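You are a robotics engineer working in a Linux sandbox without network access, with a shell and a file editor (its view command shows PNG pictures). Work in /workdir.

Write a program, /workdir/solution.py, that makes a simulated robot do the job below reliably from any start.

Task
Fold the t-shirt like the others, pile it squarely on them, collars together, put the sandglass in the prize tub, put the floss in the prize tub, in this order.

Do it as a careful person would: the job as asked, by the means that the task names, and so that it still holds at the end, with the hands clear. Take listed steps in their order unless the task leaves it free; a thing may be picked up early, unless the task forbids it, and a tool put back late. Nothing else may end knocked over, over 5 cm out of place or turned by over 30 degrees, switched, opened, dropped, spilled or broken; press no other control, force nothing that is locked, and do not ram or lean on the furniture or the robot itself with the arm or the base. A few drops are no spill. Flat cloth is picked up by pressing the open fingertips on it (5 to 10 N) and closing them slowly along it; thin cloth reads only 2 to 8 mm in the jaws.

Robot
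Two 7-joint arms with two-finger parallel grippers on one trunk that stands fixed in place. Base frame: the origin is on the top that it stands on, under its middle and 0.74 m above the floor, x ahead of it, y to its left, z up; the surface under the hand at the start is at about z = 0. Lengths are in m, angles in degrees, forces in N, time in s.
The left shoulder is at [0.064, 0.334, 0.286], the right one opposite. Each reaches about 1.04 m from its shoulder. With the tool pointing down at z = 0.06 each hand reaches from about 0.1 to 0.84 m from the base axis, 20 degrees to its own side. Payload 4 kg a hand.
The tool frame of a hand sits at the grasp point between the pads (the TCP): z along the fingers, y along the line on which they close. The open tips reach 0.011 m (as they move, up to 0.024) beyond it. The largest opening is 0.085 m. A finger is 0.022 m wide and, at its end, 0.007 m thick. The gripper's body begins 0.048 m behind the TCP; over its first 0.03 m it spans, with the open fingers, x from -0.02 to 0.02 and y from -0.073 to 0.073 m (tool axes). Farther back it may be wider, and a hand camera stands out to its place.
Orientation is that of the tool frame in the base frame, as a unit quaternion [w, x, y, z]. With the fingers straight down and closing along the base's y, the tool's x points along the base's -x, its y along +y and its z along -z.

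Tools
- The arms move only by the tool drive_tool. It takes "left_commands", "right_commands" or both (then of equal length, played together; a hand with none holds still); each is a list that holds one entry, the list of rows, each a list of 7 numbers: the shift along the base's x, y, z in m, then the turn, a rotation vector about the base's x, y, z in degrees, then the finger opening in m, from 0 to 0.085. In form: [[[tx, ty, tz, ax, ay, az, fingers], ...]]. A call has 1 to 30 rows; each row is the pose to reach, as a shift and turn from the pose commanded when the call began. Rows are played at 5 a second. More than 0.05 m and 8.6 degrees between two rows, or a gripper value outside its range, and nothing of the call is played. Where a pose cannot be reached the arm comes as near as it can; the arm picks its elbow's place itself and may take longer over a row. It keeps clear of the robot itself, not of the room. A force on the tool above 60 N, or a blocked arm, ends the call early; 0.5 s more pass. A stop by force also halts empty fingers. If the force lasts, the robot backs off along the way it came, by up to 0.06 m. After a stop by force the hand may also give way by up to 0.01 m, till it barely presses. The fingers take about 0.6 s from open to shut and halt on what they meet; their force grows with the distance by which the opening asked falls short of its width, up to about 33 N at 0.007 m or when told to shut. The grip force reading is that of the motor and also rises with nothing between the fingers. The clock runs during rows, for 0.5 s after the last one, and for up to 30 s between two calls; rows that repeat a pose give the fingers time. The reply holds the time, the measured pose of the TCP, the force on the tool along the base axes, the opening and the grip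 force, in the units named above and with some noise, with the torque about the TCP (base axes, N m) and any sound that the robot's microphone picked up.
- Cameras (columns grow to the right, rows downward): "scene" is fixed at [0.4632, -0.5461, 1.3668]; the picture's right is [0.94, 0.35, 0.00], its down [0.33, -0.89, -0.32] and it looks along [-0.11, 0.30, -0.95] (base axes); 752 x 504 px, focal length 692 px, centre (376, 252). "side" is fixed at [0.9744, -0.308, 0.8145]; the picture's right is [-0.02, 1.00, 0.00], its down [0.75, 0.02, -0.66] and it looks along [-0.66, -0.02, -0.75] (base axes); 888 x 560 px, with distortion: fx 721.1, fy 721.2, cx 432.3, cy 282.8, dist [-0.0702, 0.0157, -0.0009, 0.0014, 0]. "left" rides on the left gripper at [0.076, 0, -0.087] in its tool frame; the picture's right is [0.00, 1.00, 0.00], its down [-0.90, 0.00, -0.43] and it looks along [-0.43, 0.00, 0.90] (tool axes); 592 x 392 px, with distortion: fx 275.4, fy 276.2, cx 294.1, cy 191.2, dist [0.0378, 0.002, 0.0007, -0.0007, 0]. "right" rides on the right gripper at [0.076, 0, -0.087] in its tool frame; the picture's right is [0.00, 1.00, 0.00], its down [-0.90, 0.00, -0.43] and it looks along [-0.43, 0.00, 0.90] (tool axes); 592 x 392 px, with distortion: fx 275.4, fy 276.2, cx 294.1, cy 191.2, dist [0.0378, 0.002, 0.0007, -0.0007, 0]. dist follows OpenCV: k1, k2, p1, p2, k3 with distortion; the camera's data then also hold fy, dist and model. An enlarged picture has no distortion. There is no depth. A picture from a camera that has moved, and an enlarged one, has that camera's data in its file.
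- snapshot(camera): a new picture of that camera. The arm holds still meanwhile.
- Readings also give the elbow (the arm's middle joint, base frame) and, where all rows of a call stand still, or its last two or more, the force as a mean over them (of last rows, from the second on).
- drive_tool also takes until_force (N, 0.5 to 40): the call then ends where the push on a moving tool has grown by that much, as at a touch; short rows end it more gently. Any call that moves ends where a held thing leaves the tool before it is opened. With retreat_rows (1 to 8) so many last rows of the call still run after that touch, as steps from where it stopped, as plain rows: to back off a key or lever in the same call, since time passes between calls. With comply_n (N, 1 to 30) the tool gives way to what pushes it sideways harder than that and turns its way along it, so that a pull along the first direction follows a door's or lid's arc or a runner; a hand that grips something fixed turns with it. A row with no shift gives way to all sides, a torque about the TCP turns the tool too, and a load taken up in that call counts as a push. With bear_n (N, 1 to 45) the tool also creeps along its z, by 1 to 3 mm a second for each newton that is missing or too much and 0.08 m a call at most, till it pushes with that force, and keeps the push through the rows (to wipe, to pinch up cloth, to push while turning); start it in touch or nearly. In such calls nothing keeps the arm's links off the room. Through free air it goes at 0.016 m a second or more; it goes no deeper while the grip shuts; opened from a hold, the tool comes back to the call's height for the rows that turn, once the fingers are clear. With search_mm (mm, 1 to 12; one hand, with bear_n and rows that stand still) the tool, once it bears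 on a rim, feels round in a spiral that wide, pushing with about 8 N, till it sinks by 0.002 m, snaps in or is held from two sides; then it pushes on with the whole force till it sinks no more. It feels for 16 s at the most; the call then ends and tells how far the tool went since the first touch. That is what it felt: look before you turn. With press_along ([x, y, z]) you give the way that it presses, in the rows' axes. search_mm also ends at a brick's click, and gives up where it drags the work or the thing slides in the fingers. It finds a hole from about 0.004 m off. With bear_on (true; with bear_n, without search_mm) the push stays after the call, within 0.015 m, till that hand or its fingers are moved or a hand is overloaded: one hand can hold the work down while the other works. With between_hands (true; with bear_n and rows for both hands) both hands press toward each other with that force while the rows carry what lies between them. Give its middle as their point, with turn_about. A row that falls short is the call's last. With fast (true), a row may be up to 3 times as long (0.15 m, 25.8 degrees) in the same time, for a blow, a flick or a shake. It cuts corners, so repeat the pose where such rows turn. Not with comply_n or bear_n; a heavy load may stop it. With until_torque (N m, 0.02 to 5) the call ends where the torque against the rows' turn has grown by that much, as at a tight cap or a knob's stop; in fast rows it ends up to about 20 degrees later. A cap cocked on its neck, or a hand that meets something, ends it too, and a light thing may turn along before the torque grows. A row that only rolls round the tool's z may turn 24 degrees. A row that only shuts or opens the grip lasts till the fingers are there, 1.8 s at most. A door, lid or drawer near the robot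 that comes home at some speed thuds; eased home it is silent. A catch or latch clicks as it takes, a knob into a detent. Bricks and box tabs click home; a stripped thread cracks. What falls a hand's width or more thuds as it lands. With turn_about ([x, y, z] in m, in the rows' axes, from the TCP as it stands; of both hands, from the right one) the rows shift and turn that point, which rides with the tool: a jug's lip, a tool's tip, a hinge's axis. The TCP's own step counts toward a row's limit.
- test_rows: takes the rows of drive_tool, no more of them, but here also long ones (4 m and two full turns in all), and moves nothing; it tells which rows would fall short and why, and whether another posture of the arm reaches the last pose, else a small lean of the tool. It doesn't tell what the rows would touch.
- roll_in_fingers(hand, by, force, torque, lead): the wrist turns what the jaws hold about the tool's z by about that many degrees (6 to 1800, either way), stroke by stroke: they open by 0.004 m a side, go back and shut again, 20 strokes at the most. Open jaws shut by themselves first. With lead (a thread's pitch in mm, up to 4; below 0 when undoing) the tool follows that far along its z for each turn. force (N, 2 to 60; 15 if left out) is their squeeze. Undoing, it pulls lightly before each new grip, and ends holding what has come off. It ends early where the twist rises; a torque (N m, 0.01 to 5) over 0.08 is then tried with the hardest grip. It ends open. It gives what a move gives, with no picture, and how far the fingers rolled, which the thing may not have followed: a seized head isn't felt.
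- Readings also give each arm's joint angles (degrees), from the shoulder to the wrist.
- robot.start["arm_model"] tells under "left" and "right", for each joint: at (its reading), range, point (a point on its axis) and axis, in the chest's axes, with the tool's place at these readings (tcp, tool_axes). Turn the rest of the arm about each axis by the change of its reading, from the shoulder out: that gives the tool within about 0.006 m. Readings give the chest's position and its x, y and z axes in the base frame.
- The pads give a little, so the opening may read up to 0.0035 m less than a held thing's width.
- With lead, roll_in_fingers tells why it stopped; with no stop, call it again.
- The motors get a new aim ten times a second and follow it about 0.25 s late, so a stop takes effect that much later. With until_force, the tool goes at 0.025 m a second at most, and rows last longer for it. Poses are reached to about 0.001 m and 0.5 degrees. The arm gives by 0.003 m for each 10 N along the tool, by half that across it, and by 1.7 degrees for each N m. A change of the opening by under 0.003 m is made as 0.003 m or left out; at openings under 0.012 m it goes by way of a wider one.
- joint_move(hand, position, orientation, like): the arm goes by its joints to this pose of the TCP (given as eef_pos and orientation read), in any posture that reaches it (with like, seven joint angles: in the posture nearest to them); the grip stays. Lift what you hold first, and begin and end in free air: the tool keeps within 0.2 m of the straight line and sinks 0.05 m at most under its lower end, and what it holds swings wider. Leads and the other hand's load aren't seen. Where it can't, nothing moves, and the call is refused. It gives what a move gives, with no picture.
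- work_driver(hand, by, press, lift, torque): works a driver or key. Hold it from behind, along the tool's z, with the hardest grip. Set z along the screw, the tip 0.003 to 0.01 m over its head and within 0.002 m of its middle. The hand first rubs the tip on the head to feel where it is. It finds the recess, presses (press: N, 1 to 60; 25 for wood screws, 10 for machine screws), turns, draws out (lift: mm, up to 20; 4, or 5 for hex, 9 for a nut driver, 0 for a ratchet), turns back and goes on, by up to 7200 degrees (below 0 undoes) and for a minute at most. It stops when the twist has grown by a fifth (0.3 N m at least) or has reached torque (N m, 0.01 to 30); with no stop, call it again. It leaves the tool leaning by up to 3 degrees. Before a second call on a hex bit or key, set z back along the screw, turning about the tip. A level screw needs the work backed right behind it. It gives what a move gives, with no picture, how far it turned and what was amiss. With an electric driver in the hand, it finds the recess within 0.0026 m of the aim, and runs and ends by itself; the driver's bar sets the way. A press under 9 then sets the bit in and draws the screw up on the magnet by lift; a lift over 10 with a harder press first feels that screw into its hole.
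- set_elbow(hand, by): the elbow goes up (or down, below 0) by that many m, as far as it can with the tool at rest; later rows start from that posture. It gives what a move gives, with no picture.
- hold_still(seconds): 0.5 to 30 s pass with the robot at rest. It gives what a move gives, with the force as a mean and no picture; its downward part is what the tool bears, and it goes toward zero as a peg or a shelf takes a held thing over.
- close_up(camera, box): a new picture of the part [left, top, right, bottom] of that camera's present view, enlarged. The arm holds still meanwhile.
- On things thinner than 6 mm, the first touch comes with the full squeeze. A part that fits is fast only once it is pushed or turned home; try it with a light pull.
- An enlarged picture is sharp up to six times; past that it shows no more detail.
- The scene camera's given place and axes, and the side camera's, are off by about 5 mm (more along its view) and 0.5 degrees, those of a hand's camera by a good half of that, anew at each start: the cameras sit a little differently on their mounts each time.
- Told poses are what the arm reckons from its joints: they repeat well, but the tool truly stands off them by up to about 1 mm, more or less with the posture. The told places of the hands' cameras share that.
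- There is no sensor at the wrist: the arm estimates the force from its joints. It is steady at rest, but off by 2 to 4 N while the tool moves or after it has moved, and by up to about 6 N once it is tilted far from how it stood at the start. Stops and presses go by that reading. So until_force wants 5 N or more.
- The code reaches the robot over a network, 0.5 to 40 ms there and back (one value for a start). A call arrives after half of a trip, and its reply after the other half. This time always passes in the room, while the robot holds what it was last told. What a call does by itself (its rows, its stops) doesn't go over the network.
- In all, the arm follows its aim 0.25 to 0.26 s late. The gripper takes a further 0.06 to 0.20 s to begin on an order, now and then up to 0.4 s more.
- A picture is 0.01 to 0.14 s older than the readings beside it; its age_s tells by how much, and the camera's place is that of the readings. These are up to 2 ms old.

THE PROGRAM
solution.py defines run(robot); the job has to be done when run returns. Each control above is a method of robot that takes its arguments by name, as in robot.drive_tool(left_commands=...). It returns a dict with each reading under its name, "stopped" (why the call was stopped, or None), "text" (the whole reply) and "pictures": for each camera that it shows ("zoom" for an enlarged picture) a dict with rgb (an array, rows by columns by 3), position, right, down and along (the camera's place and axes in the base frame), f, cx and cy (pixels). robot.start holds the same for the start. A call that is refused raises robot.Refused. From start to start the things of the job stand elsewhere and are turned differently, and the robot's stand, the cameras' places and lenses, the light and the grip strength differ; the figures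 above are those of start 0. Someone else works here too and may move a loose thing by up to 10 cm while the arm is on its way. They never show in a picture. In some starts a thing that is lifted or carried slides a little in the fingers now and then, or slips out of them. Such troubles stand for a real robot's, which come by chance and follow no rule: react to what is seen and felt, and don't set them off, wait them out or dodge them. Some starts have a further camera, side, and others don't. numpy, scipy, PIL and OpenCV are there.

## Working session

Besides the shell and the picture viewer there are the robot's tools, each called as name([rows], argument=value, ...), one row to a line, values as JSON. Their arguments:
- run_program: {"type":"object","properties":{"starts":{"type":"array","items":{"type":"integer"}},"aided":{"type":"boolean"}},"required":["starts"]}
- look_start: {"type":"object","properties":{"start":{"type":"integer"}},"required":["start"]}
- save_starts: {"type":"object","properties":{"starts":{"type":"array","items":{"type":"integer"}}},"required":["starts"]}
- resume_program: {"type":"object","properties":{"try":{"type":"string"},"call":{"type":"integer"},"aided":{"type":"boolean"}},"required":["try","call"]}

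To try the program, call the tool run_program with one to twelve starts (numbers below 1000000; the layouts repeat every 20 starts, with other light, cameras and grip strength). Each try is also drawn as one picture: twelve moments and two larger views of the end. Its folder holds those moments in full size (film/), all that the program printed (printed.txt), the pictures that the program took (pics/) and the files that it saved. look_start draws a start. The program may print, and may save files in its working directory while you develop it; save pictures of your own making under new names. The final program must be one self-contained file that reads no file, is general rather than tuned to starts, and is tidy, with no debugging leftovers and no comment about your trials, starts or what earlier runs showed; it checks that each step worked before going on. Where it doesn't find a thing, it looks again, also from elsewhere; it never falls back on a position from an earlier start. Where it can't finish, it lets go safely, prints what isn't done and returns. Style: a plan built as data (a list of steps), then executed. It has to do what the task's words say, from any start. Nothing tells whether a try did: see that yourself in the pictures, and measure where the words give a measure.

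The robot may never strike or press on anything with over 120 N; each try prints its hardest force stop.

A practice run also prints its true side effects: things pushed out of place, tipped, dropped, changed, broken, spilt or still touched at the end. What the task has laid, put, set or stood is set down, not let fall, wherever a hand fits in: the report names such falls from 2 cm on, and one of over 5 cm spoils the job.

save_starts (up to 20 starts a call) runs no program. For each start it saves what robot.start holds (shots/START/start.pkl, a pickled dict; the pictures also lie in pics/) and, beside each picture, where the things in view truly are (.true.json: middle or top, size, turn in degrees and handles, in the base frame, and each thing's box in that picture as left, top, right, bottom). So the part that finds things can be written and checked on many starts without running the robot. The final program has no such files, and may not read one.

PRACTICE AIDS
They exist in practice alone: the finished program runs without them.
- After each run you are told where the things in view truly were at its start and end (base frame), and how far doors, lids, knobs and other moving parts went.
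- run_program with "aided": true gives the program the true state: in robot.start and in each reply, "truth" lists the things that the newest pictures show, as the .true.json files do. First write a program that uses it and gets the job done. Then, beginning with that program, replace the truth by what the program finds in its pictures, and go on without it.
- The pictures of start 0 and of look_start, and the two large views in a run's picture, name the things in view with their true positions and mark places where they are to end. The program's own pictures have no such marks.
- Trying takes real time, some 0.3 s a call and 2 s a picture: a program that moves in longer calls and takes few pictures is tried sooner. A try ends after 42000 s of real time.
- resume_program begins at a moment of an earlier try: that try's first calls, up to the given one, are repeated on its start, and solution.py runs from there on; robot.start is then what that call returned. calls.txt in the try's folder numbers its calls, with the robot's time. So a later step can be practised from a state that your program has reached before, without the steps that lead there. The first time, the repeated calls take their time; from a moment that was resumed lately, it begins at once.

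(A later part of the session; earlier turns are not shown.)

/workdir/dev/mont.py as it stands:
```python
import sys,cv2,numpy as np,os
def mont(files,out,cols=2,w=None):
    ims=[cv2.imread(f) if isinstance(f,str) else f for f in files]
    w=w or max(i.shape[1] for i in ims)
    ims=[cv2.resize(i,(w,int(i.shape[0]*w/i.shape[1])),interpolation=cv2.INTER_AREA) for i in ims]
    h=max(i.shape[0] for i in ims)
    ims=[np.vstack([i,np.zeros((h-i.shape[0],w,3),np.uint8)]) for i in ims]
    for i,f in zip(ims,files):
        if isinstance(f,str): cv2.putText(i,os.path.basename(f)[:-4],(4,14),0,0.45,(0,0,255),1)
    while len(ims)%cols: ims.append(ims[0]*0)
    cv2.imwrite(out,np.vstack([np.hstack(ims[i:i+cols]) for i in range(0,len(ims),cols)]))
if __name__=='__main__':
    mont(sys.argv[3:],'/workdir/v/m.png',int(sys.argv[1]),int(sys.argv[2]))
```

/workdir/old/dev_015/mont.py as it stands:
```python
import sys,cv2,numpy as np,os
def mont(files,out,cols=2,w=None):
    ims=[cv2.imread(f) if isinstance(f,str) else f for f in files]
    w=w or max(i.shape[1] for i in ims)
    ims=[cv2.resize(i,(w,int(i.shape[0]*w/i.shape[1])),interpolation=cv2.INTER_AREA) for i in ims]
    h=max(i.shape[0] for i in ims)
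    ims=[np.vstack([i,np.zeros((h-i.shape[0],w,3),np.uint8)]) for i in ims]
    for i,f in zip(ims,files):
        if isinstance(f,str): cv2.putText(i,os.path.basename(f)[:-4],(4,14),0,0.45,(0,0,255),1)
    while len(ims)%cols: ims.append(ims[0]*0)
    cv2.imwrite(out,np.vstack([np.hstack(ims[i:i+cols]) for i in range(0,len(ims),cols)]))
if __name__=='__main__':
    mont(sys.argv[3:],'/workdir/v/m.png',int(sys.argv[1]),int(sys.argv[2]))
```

```bash
cd /workdir && grep -h -B1 "UNREACH" runs/018_start*/log.txt | cut -c1-330 | grep -v "^--" | grep -v "<repose" | head -70; grep -B8 -A3 "UNREACH" runs/018_start84/log.txt | cut -c1-330; cat dev/mock.py
```

```text
  laying [ 0.292 -0.057] 27 -> [ 0.53  -0.195] 130 {'right': ([0.0, 0.0], 180)}
  UNREACH right hand would fall short: row 12, 13, 14, 15, 16, 17, 18, 19, 20, 21 (row 12: the arm would meet the other arm; short by 0.038 m and 15.0 degrees; another posture of the arm reaches the last pose)
  laying [ 0.292 -0.057] 27 -> [ 0.59  -0.195] 140 {'right': ([0.0, 0.0], 180)}
  UNREACH right hand would fall short: row 13, 14, 15, 16, 17, 18 (row 13: the arm would meet the other arm; short by 0.021 m and 10.0 degrees; another posture of the arm reaches the last pose)
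  laying [ 0.292 -0.057] 27 -> [ 0.47 -0.24] 120 {'right': ([0.0, 0.0], 180)}
  UNREACH right hand would fall short: row 12, 13, 14, 15, 16, 17, 18, 19, 20, 21 (row 12: the arm would meet the other arm; short by 0.017 m and 6.0 degrees; another posture of the arm reaches the last pose)
  elbow right [58.3, 46.8, 54.1, 80.4, -38.1, 71.9, -63.1] 21.5 -> [41.5, 39.2, 20.3, 79.6, -13.8, 63.6, -81.1] 23.4
  UNREACH right hand would fall short: row 15, 16 (row 15: the arm would meet the other arm; short by 0.025 m and 2.0 degrees; another posture of the arm reaches the last pose)
  elbow right [46.3, 59.5, 49.5, 47.6, -41.0, 90.9, -91.6] 165.9 -> [37.4, 55.2, 20.8, 46.9, -18.0, 85.1, -101.7] 167.6
  UNREACH left hand would fall short: row 18 (row 18: the arm would meet the other arm; short by 0.02 m and 4.0 degrees; another posture of the arm reaches the last pose)
  UNREACH right hand would fall short: row 2 (row 2: the arm would meet the other arm; short by 0.045 m and 0.0 degrees; another posture of the arm reaches the last pose)
  UNREACH right hand would fall short: row 2 (row 2: the arm would meet the other arm; short by 0.04 m and 0.0 degrees; another posture of the arm reaches the last pose)
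  UNREACH right hand would fall short: row 2 (row 2: the arm would meet the other arm; short by 0.039 m and 0.0 degrees; another posture of the arm reaches the last pose)
  UNREACH right hand would fall short: row 2 (row 2: the arm would meet the other arm; short by 0.05 m and 0.0 degrees; another posture of the arm reaches the last pose)
  laying [0.525 0.1  ] -174 -> [0.605 0.12 ] -140 {'left': ([0.0, 0.0], 360)}
  UNREACH left hand would fall short: row 13, 14, 15, 16, 17 (row 13: the arm would meet the other arm; short by 0.03 m and 5.0 degrees; another posture of the arm reaches the last pose)
  laying [0.525 0.1  ] -174 -> [0.635 0.075] -150 {'left': ([0.0, 0.0], 360)}
  UNREACH left hand would fall short: row 13, 14, 15, 16 (row 13: the arm would meet the other arm; short by 0.005 m and 1.0 degrees; another posture of the arm reaches the last pose)
  laying [0.525 0.1  ] -174 -> [0.305 0.3  ] -90 {'left': ([0.0, 0.0], 360)}
  UNREACH left hand would fall short: row 14, 15, 16, 17, 18 (row 14: the arm would meet the other arm; short by 0.014 m and 6.0 degrees; another posture of the arm reaches the last pose)
  neat a -0.106 0.106 b -0.090 0.090 edges -0.089 0.088 tooth 0.0053 0.046 0.003
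  UNREACH left hand would fall short: row 2 (row 2: joint 4, 7 at its end (1 is at the shoulder); short by 0.021 m and 0.0 degrees; another posture of the arm reaches the last pose)
  laying [ 0.445 -0.076] 132 -> [ 0.545 -0.18 ] 130 {'right': ([0.0, 0.0], 0)}
  UNREACH right hand would fall short: row 14, 15, 16 (row 14: the arm would meet the other arm; short by 0.004 m and 0.0 degrees; another posture of the arm reaches the last pose)
  laying [ 0.445 -0.076] 132 -> [ 0.5   -0.225] 120 {'right': ([0.0, 0.0], 0)}
  UNREACH right hand would fall short: row 14, 15, 16 (row 14: the arm would meet the other arm; short by 0.015 m and 2.0 degrees; another posture of the arm reaches the last pose)
  laying [0.435 0.066] -59 -> [0.515 0.21 ] -130 {'left': ([0.0, 0.0], 180)}
  UNREACH left hand would fall short: row 13, 14, 15, 16, 17, 18 (row 13: the arm would meet the other arm; short by 0.029 m and 8.0 degrees; another posture of the arm reaches the last pose)
  laying [0.435 0.066] -59 -> [0.56  0.165] -140 {'left': ([0.0, 0.0], 180)}
  UNREACH left hand would fall short: row 13, 14, 15, 16, 17, 18 (row 13: the arm would meet the other arm; short by 0.031 m and 10.0 degrees; another posture of the arm reaches the last pose)
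  <repose None real 4009 clk 454.7 None ('l', [0.4326, 0.3823, 0.3986], [-0.2, 1.7, 0.0], 0.0853, [-19, 10, -2, 79, -11, 94, 107]) ('r', [0.4591, -0.3707, 0.2601], [-0.4, 0.8, 0.5], 0.0244, [-15, 16, -12, 97, 3, 68, 2]) 
  pic 30 left [0.434 0.325 0.5  ]
  <measure_pile None real 4010 clk 455.6 None ('l', [0.4326, 0.3821, 0.3988], [-0.1, 1.7, 0.0], 0.0853, [-19, 10, -2, 79, -11, 94, 107]) ('r', [0.4591, -0.3707, 0.2601], [-0.4, 0.8, 0.5], 0.0244, [-15, 16, -12, 97, 3, 68, 2]) 
  pile Pile(frame=Frame(origin=array([0.43239801, 0.3256362 ]), angle=np.float64(-8.746162414550781)), length=0.2195120849609375, width=0.18081068420410157, top=np.float64(0.0473))
  elbow left [38.5, 22.6, 62.3, 98.7, -21.3, 71.5, 29.2] 458.2 -> [21.9, 16.9, 36.6, 98.3, -11.0, 68.2, 18.0] 459.8
  pic 31 right [ 0.28  -0.014  0.626]
  <match (([0.106, 0.046], -18.302), 0.994, 0.0)
  neat a -0.106 0.106 b -0.090 0.090 edges -0.089 0.088 tooth 0.0053 0.046 0.003
  UNREACH left hand would fall short: row 2 (row 2: joint 4, 7 at its end (1 is at the shoulder); short by 0.021 m and 0.0 degrees; another posture of the arm reaches the last pose)
  <ready_for False real 4019 clk 465.7 None ('l', [0.1463, 0.101, 0.1596], [1.0, 2.0, 0.2], 0.0653, [72, 3, -2, 136, 7, 39, -151]) ('r', [0.1057, -0.0221, 0.1605], [0.4, 0.8, 0.6], 0.0644, [131, 19, 56, 124, -14, 47, -175]) 
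!! lay it on the pile: the way to the pile is out of reach
>> stand_clear []
import sys,os,json,pickle,glob,time
sys.path.insert(0,'/workdir'); sys.path.insert(0,'/workdir/dev')
os.makedirs('/tmp/900_start0',exist_ok=True); os.chdir('/tmp/900_start0')
import numpy as np,cv2
from scipy.spatial.transform import Rotation as R
import solution as S
from solution import *
from mont import mont
class Mock:
    class Refused(Exception): pass
    def __init__(s,n):
        s.T={t['name']:t for t in json.load(open(f'/workdir/runs/007_start{n}/truth1.json')) if 'centre' in t}
        s.edge={20:.679,21:.724,22:.726,23:.678,25:.632,27:.673,30:.731,32:.633,33:.747,34:.731,37:.73,39:.73}[n]
        s.p={'left':np.array([0.456,-0.058,0.37]),'right':np.array([0.43,-0.6,0.28])}; s.r={h:R.from_quat([0,1,0,0]) for h in HANDS}; s.o={h:0.085 for h in HANDS}
        s.c=np.array(s.T['orange t-shirt']['centre'][:2])+0.1*toward(np.arange(0,360,30))*np.array([1.3]+[1]*11)[:,None]; s.tooth=None; s.clock=0; s.worst=[]; s.obj=False
        s.start=s.read()
    def read(s):
        d={'stopped':None,'clock':round(s.clock,1),'text':''}
        for h in HANDS:
            x,y,z,w=s.r[h].as_quat(); t=s.r[h].apply([0,0,1]); lean=unit(t[:2])*np.degrees(np.arccos(np.clip(-t[2],-1,1)))
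            d.update({h+'_eef_pos':np.round(s.p[h],4).tolist(),h+'_orientation':[w,x,y,z],h+'_opening':max(s.o[h],0.004) if not s.obj or s.o[h]>0.02 else s.o[h]+0.008,h+'_joint angles':[0,20,0,80,0,80,SIDE[h]*outward(h,s.p[h])],h+'_elbow':skeleton(h,s.p[h],lean)[0].tolist()})
        return d
    def drive_tool(s,left_commands=None,right_commands=None,fast=False,**k):
        for h,c in (('left',left_commands),('right',right_commands)):
            if c is None: continue
            rows=np.array(c[0]); assert len(rows)<=30 and np.isfinite(rows).all(), rows
            prev=np.zeros(7)
            for row in rows:
                assert norm(row[:3]-prev[:3])<=(0.15 if fast else 0.05),row
                assert np.degrees((R.from_rotvec(row[3:6],degrees=True)*R.from_rotvec(prev[3:6],degrees=True).inv()).magnitude())<=(25.8 if fast else 8.6)
                assert 0<=row[6]<=0.085; prev=row
                t=(R.from_rotvec(row[3:6],degrees=True)*s.r[h]).apply([0,0,1]); lean=unit(t[:2])*np.degrees(np.arccos(np.clip(-t[2],-1,1)))
                s.worst.append((round(float(strain(h,s.p[h]+row[:3],lean)),3),h,np.round(s.p[h]+row[:3],2).tolist(),round(float(norm(lean))),s.stage))
            s.p[h]=s.p[h]+rows[-1,:3]; s.r[h]=R.from_rotvec(rows[-1,3:6],degrees=True)*s.r[h]; s.o[h]=rows[-1,6]; n=len(rows)
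        s.clock+=0.2*n+0.5
        d=s.read()
        if k.get('until_force') and not s.obj and s.p['left'][2]<0.05:
            s.p['left'][2]=0.076; d=s.read(); d['stopped']='force'
        return d
    stage=''
    def test_rows(s,left_commands=None,right_commands=None):
        for c in (left_commands,right_commands):
            if c is not None: assert len(c[0])<=30 and np.isfinite(np.array(c[0])).all()
        return {'text':'every row is in reach'}
    def layers(s):
        def box(t,k=1): return Frame(np.array(t['centre'][:2]),t['yaw']).world(rectangle(-t['size'][0]/2,t['size'][0]/2,-t['size'][1]/2,t['size'][1]/2)*k)
        T=s.T; p=T['folded orange t-shirt']; F=Frame(np.array(p['centre'][:2]),p['yaw']-90)
        L=[(rectangle(0,s.edge,-0.7,0.7),0,(130,150,160)),(box(p),0.052,(180,115,55)),(F.world(rectangle(0,0.08,-0.034,0.034)),0.052,(230,230,230)),(box(T['prize tub']),0.037,(80,150,95)),
           (np.array(T['sandglass']['centre'][:2])+0.0135*toward(np.arange(0,360,20)),0.076,(135,103,180)),(box(T['floss']),0.048,(65,120,190))]
        if s.c is not None: L.append((s.c,0.005,(180,115,55)))
        if s.tooth is not None: L.append((s.tooth,0.005,(230,230,230)))
        return L
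    def close_up(s,camera,box):
        r=s.r[camera]; k=592/(box[2]-box[0])
        c=dict(position=s.p[camera]+r.apply(CAMERA_ON_TOOL),right=r.apply([0,1,0]),down=r.apply([-.903,0,-.429]),along=r.apply([-.429,0,.903]),f=275.4*k,cx=(294-box[0])*k,cy=(191-box[1])*k)
        im=np.full((int((box[3]-box[1])*k),592,3),(150,148,135),np.uint8)
        from vis import project
        for poly,z,col in s.layers():
            uv=project(c,at(outline_points(poly,0.02) if z==0 else poly,z)); uv=uv[np.isfinite(uv).all(1)]
            if len(uv)>2: cv2.fillPoly(im,[np.clip(uv*16,-1e6,1e6).astype(np.int32)],col,cv2.LINE_AA,4)
        c['rgb']=im; return {'pictures':{'zoom':c}}
def go(n,face):
    m=Mock(n); shots=[]
    def draw(tag,job,pts=()):
        im=np.full(MAP_SHAPE+(3,),90,np.uint8)
        for poly,z,col in m.layers(): cv2.fillPoly(im,[to_cell(poly)[:,::-1].astype(np.int32)],col[::-1])
        for h in HANDS:
            cv2.circle(im,tuple(to_cell(SHOULDER[h])[::-1].astype(int).tolist()),46,(255,255,255),-1)
        for h,p in dict(pts).items(): cv2.putText(im,h[0].upper(),tuple(to_cell(p)[::-1].astype(int).tolist()),0,2,(0,0,255),4)
        cv2.putText(im,f'{n} {tag}',(200,60),0,2,(0,0,0),4); shots.append(im[:800,150:1400])
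    lay=Job.lay; fo=Job.fold_over; cnt=[0]; pit=Job.touch_down; pu=Job.check_pile; gr=Job.grasp
    def lay2(self,cloth,options,depth):
        m.stage='lay%d'%cnt[0]; got=[]
        la=Sling.laying
        def la2(sl,centre,target,depth,z=ON_CLOTH): got.append((sl,target)); return la(sl,centre,target,depth,z)
        Sling.laying=la2
        try: r=lay(self,cloth,options,depth)
        finally: Sling.laying=la
        sl,target=got[-1]; m.tooth=None; r=dict(zip(sl.offset,r))
        if depth>0.48: m.c=target.world([(-0.015,0),(0.3,0.08),(0.44,0.07),(0.47,0),(0.3,-0.08)])
        elif depth==0.33 and cnt[0]==1:
            T=LAID_ASKEW; a,b=T[0]*0+(0.292,-0.243),np.array((0,0.158))
            mid=(a+b)/2; F=Frame(mid,heading(b-a)-90); L=F.local(T)
            if L.mean(0)[0]<0: L=-L
            m.c=target.world(L)
        elif depth==0.33: m.c=target.world((LAID_BY_SLEEVES-(0.292,0))*(-1,1))
        else:
            F=target.ahead(-BITE); m.c=F.world(SHIRT); m.F=F
            if face and not flips: m.tooth=F.world(rectangle(0.17,0.27,-.04,.04)); flips.append(1)
        cnt[0]+=1; draw('lay',self,r); return list(r.values())
    flips=[]
    keep=[]
    def fo2(self,*a):
        m.stage='fold'; fo(self,*a); done.append(1); m.c=m.F.world([folded(SHIRT,(-1,)),folded(SHIRT,(-1,1)),PACKET][len(done)-1])
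        if len(done)==3: m.tooth=m.F.world(rectangle(0.105,0.185,-.034,.034)); m.stage='pile'
    done=[]
    def pu2(self): m.c=m.tooth=None; pu(self); m.obj=True; m.stage='prize'
    def gr2(self,name,hand): m.name=name; return gr(self,name,hand)
    def td(self,hand,z,step):
        if self.arms.laden[hand]: m.T[m.name]['centre'][:2]=m.p[hand][:2]
        return pit(self,hand,z,step)
    Job.lay,Job.fold_over,Job.check_pile,Job.touch_down,Job.grasp=lay2,fo2,pu2,td,gr2
    t=time.time()
    try: S.run(m)
    finally: Job.lay,Job.fold_over,Job.check_pile,Job.touch_down,Job.grasp=lay,fo,pu,pit,gr
    w={}
    for x in sorted(m.worst): w[x[-1]]=x[:-1]
    print(n,'clock',round(m.clock),'cpu',round(time.time()-t),'lays',cnt[0],{k:v for k,v in w.items() if v[0]>0.02},'lean',max(x[3] for x in m.worst),'effort',round(float(effort(m.F,FOLD_STATIONS)),3))
    return (shots+[shots[0]*0]*7)[:7]
if __name__=='__main__':
    open('log.txt','w'); ims=[]
    for k,n in enumerate(map(int,sys.argv[1:])): ims+=go(n,k%2)
    mont(ims,'/workdir/v/m.png',7,270)
```

```bash
cd /workdir && grep -A14 "pic 25 " runs/018_start81/log.txt | cut -c1-360; grep -A10 "pic 24 " runs/018_start81/log.txt | grep laying; echo; grep -A8 "pic 26 " runs/018_start80/log.txt | cut -c1-300; for s in 80 81 82 83 84 85 86 89 90 93 97 99; do echo == $s; grep -E ">> lay_by_hem|  laying|<lay_by_hem" runs/018_start$s/log.txt | awk '/>> lay_by_hem/{h=$0; on=1; next} on&&/laying/{l=$0} /<lay_by_hem/{ if ($2!="None") print l; else print "FAIL " h; on=0}' | cut -c1-150; done
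```

```text
  pic 25 left [0.403 0.103 0.63 ]
  <match (([0.442, 0.327], -96.673), 1.0, 0.0)
  state cover 1.000 stray 0.000 hem 0.007 flat True up False
>> try hem
>> lay_by_hem ['Cloth', ([0.442, 0.327], -96.673)]
  laying [0.438 0.301] -96 -> [0.226 0.002] 5 {'left': ([-0.0, 0.139], 270), 'right': ([-0.0, -0.139], 270)}
  travel right hand would fall short: row 7 (row 7: joint 4 at its end (1 is at the shoulder); short by 0.008 m and 0.0 degrees; no clear posture reaches the last pose from here; it does with the tool turned by [14.0, -1.0, 4.0] degrees about the base axes)
  elbow left [-35.1, 63.6, -82.6, 81.7, 58.7, 84.4, -37.1] 431.1 -> [-35.1, 63.6, -82.6, 81.7, 58.8, 84.3, -37.1] 431.9
>> repose ['left', [0.579, 0.307, 0.16, 173.418, -0.573, -4.967, 0.038]]
  <repose None real 3711 clk 431.9 None ('l', [0.5787, 0.307, 0.1601], [-0.1, 0.8, 1.1], 0.038, [-35, 64, -83, 82, 59, 84, -37]) ('r', [0.2978, 0.3306, 0.1609], [0.1, -1.7, 0.7], 0.0376, [77, 76, -6, 1, 22, 106, -80]) 
  UNREACH right hand would fall short: row 2 (row 2: the arm would meet the other arm; short by 0.045 m and 0.0 degrees; another posture of the arm reaches the last pose)
  <ready_for False real 3713 clk 432.9 None ('l', [0.5787, 0.307, 0.1601], [0.1, 0.8, 1.1], 0.038, [-35, 64, -83, 82, 59, 84, -37]) ('r', [0.2978, 0.3306, 0.1607], [0.1, -1.7, 0.8], 0.0376, [77, 76, -6, 1, 22, 106, -80]) 
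  laying [0.438 0.301] -96 -> [0.256 0.015] 0 {'left': ([-0.0, 0.139], 270), 'right': ([-0.0, -0.139], 270)}
  travel right hand would fall short: row 1 (row 1: joint 4 at its end (1 is at the shoulder); short by 0.006 m and 0.0 degrees; no clear posture reaches the last pose from here; it does with the tool turned by [14.0, -1.0, 4.0] degrees about the base axes)
  elbow left [-35.2, 64.5, -84.0, 81.7, 59.9, 85.4, -37.8] 433.7 -> [-35.2, 64.5, -84.0, 81.7, 59.9, 85.4, -37.7] 434.5
  laying [0.573 0.068] 182 -> [0.435 0.289] 260 {'right': ([-0.0, 0.141], -90), 'left': ([-0.0, -0.141], -90)}

  pic 26 right [ 0.386 -0.059  0.628]
  <match (([0.425, -0.282], 94.698), 0.999, 0.0)
  state cover 0.999 stray 0.000 hem 0.013 flat True up True
>> try hem
>> lay_by_hem ['Cloth', ([0.425, -0.282], 94.698)]
  laying [ 0.415 -0.254] -85 -> [0.226 0.   ] 0 {'left': ([-0.0, 0.134], 90), 'right': ([-0.0, -0.134], 270)}
  travel left hand would fall short: row 9 (row 9: joint 4 at its end (1 is at the shoulder); short by 0.04 m and 11.0 degrees; no clear posture reaches the last pose from here; it does with the tool turned by [-29.0, -2.0, -8.0] degrees about the base axes)
  SHORT None ['left hand out of reach, approached as far as the arm can: row 9 (row 9: joint 4 at its end (1 is at the shoulder); short by 0.038 m and 10.0 degrees)']
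>> repose ['left', [0.544, -0.263, 0.16, 5.485, 14.453, 6.411, 0.038]]
== 80
  laying [ 0.571 -0.067] 178 -> [ 0.42  -0.244] 100 {'right': ([-0.0, 0.135], 91), 'left': ([-0.0, -0.135], 91)}
  laying [ 0.418 -0.239] 102 -> [0.226 0.   ] 0 {'left': ([-0.0, 0.138], 90), 'right': ([0.0, -0.138], 90)}
  laying [ 0.431 -0.22 ] 91 -> [0.226 0.   ] 0 {'left': ([-0.0, 0.123], 91), 'right': ([0.0, -0.123], 91)}
  laying [ 0.57  -0.035] 192 -> [ 0.42  -0.244] 100 {'right': ([-0.0, 0.133], 90), 'left': ([-0.0, -0.133], -90)}
FAIL >> lay_by_hem ['Cloth', ([0.425, -0.282], 94.698)]
  laying [ 0.544 -0.038] 10 -> [0.226 0.   ] 0 {'left': ([-0.0, 0.135], 90), 'right': ([-0.0, -0.135], 270)}
== 81
  laying [0.565 0.094] 187 -> [0.405 0.199] 260 {'right': ([0.0, 0.136], -90), 'left': ([-0.0, -0.136], -90)}
  laying [0.405 0.2  ] 78 -> [0.226 0.002] 5 {'left': ([0.0, 0.138], 89), 'right': ([-0.0, -0.138], 269)}
  laying [0.551 0.124] 190 -> [ 0.405 -0.184] 100 {'right': ([-0.0, 0.136], 90), 'left': ([-0.0, -0.136], 90)}
  laying [ 0.402 -0.186] -80 -> [0.226 0.002] 5 {'left': ([0.0, 0.137], 91), 'right': ([-0.0, -0.137], 271)}
  laying [0.573 0.068] 182 -> [0.435 0.289] 260 {'right': ([-0.0, 0.141], -90), 'left': ([-0.0, -0.141], -90)}
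FAIL >> lay_by_hem ['Cloth', ([0.442, 0.327], -96.673)]
== 82
  laying [ 0.546 -0.075] 175 -> [ 0.42  -0.229] 100 {'right': ([0.0, 0.139], 90), 'left': ([-0.0, -0.139], 90)}
  laying [ 0.416 -0.225] -79 -> [ 0.241 -0.002] -5 {'left': ([-0.0, 0.139], 90), 'right': ([0.0, -0.139], 270)}
== 83
  laying [ 0.576 -0.057] 185 -> [ 0.42  -0.274] 100 {'right': ([-0.0, 0.127], 91), 'left': ([0.0, -0.127], -89)}
  laying [ 0.423 -0.277] 97 -> [ 0.226 -0.002] -5 {'left': ([-0.0, 0.129], 90), 'right': ([0.0, -0.129], 90)}
== 84
  laying [ 0.554 -0.037] 186 -> [ 0.42  -0.259] 100 {'right': ([-0.0, 0.134], 90), 'left': ([0.0, -0.134], -90)}
  laying [ 0.415 -0.263] 99 -> [0.195 0.008] -15 {'left': ([-0.0, 0.137], 91), 'right': ([0.0, -0.137], 91)}
  laying [ 0.534 -0.027] 188 -> [ 0.405 -0.214] 100 {'right': ([-0.0, 0.132], 90), 'left': ([-0.0, -0.132], -90)}
  laying [ 0.4   -0.221] -80 -> [0.195 0.008] -15 {'left': ([-0.0, 0.134], 90), 'right': ([0.0, -0.134], 270)}
== 85
  laying [ 0.265 -0.125] 59 -> [0.211 0.   ] 0 {'left': ([0.0, 0.121], 91), 'right': ([-0.0, -0.121], 271)}
  laying [ 0.567 -0.017] 173 -> [0.405 0.199] 260 {'right': ([-0.0, 0.139], -90), 'left': ([0.0, -0.139], -90)}
  laying [0.412 0.21 ] -98 -> [0.211 0.   ] 0 {'left': ([-0.0, 0.138], 271), 'right': ([-0.0, -0.138], 271)}
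== 86
  laying [ 0.533 -0.045] 172 -> [ 0.42  -0.199] 100 {'right': ([-0.0, 0.141], 90), 'left': ([-0.0, -0.141], 90)}
  laying [ 0.418 -0.191] -80 -> [ 0.226 -0.017] -5 {'left': ([-0.0, 0.139], 90), 'right': ([-0.0, -0.139], 270)}
  laying [ 0.514 -0.061] 170 -> [ 0.405 -0.199] 100 {'right': ([0.0, 0.137], 90), 'left': ([-0.0, -0.137], 90)}
  laying [ 0.404 -0.204] -80 -> [ 0.226 -0.017] -5 {'left': ([0.0, 0.135], 90), 'right': ([0.0, -0.135], 270)}
  laying [ 0.507 -0.054] 170 -> [ 0.405 -0.199] 100 {'right': ([-0.0, 0.138], 91), 'left': ([-0.0, -0.138], 91)}
  laying [ 0.403 -0.204] -81 -> [ 0.226 -0.017] -5 {'left': ([0.0, 0.138], 91), 'right': ([-0.0, -0.138], 271)}
  laying [ 0.539 -0.036] -4 -> [ 0.226 -0.017] -5 {'left': ([0.0, 0.128], 90), 'right': ([0.0, -0.128], 270)}
== 89
  laying [ 0.584 -0.092] 177 -> [ 0.42  -0.274] 100 {'right': ([0.0, 0.136], 90), 'left': ([0.0, -0.136], 90)}
  laying [ 0.42  -0.272] 98 -> [ 0.18  -0.007] -15 {'left': ([0.0, 0.136], 90), 'right': ([-0.0, -0.136], 90)}
== 90
  laying [0.52  0.008] 13 -> [ 0.196 -0.002] -5 {'left': ([-0.0, 0.139], 89), 'right': ([-0.0, -0.139], 269)}
  laying [0.557 0.011] 181 -> [ 0.405 -0.199] 100 {'right': ([-0.0, 0.137], 90), 'left': ([-0.0, -0.137], 90)}
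  laying [ 0.396 -0.2  ] -82 -> [ 0.196 -0.002] -5 {'left': ([0.0, 0.136], 90), 'right': ([0.0, -0.136], 270)}
== 93
  laying [ 0.423 -0.167] 97 -> [0.211 0.   ] 0 {'left': ([0.0, 0.139], 84), 'right': ([-0.0, -0.139], 84)}
  laying [ 0.349 -0.168] 79 -> [0.211 0.   ] 0 {'left': ([0.0, 0.133], 90), 'right': ([-0.0, -0.133], 90)}
  laying [0.512 0.101] 217 -> [ 0.42  -0.199] 100 {'right': ([-0.0, 0.144], 89), 'left': ([-0.0, -0.144], -91)}
== 97
  laying [0.589 0.097] 180 -> [0.42  0.289] 260 {'right': ([0.0, 0.138], -89), 'left': ([-0.0, -0.138], -89)}
FAIL >> lay_by_hem ['Cloth', ([0.425, 0.322], -98.774)]
  laying [0.538 0.06 ] -19 -> [0.181 0.005] 10 {'left': ([-0.0, 0.14], 90), 'right': ([-0.0, -0.14], 270)}
  laying [0.469 0.009] 151 -> [0.42  0.289] 260 {'right': ([0.0, 0.139], 90), 'left': ([0.0, -0.139], -90)}
FAIL >> lay_by_hem ['Cloth', ([0.424, 0.316], -99.552)]
  laying [0.524 0.048] 161 -> [0.435 0.304] 260 {'right': ([-0.0, 0.141], 90), 'left': ([0.0, -0.141], -90)}
FAIL >> lay_by_hem ['Cloth', ([0.441, 0.342], -97.634)]
  laying [0.514 0.048] 162 -> [0.435 0.304] 260 {'right': ([0.0, 0.141], 90), 'left': ([0.0, -0.141], -90)}
FAIL >> lay_by_hem ['Cloth', ([0.44, 0.338], -98.13)]
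== 99
  laying [0.487 0.03 ] 161 -> [0.42  0.259] 260 {'right': ([0.0, 0.139], 90), 'left': ([-0.0, -0.139], -90)}
FAIL >> lay_by_hem ['Cloth', ([0.421, 0.289], -97.847)]
  laying [0.597 0.099] 1 -> [ 0.195 -0.008] 15 {'left': ([0.0, 0.141], 90), 'right': ([-0.0, -0.141], 270)}
  laying [0.484 0.015] 172 -> [0.435 0.274] 260 {'right': ([0.0, 0.143], 90), 'left': ([0.0, -0.143], -90)}
FAIL >> lay_by_hem ['Cloth', ([0.441, 0.325], -98.271)]
  laying [0.57  0.017] 172 -> [0.42  0.259] 260 {'right': ([0.0, 0.14], 89), 'left': ([0.0, -0.14], -91)}
FAIL >> lay_by_hem ['Cloth', ([0.423, 0.294], -98.656)]
  laying [0.596 0.071] -1 -> [ 0.195 -0.008] 15 {'left': ([0.0, 0.14], 90), 'right': ([0.0, -0.14], 270)}
  laying [0.526 0.018] 172 -> [0.42  0.259] 260 {'right': ([0.0, 0.13], 90), 'left': ([0.0, -0.13], -90)}
FAIL >> lay_by_hem ['Cloth', ([0.421, 0.294], -98.955)]
```

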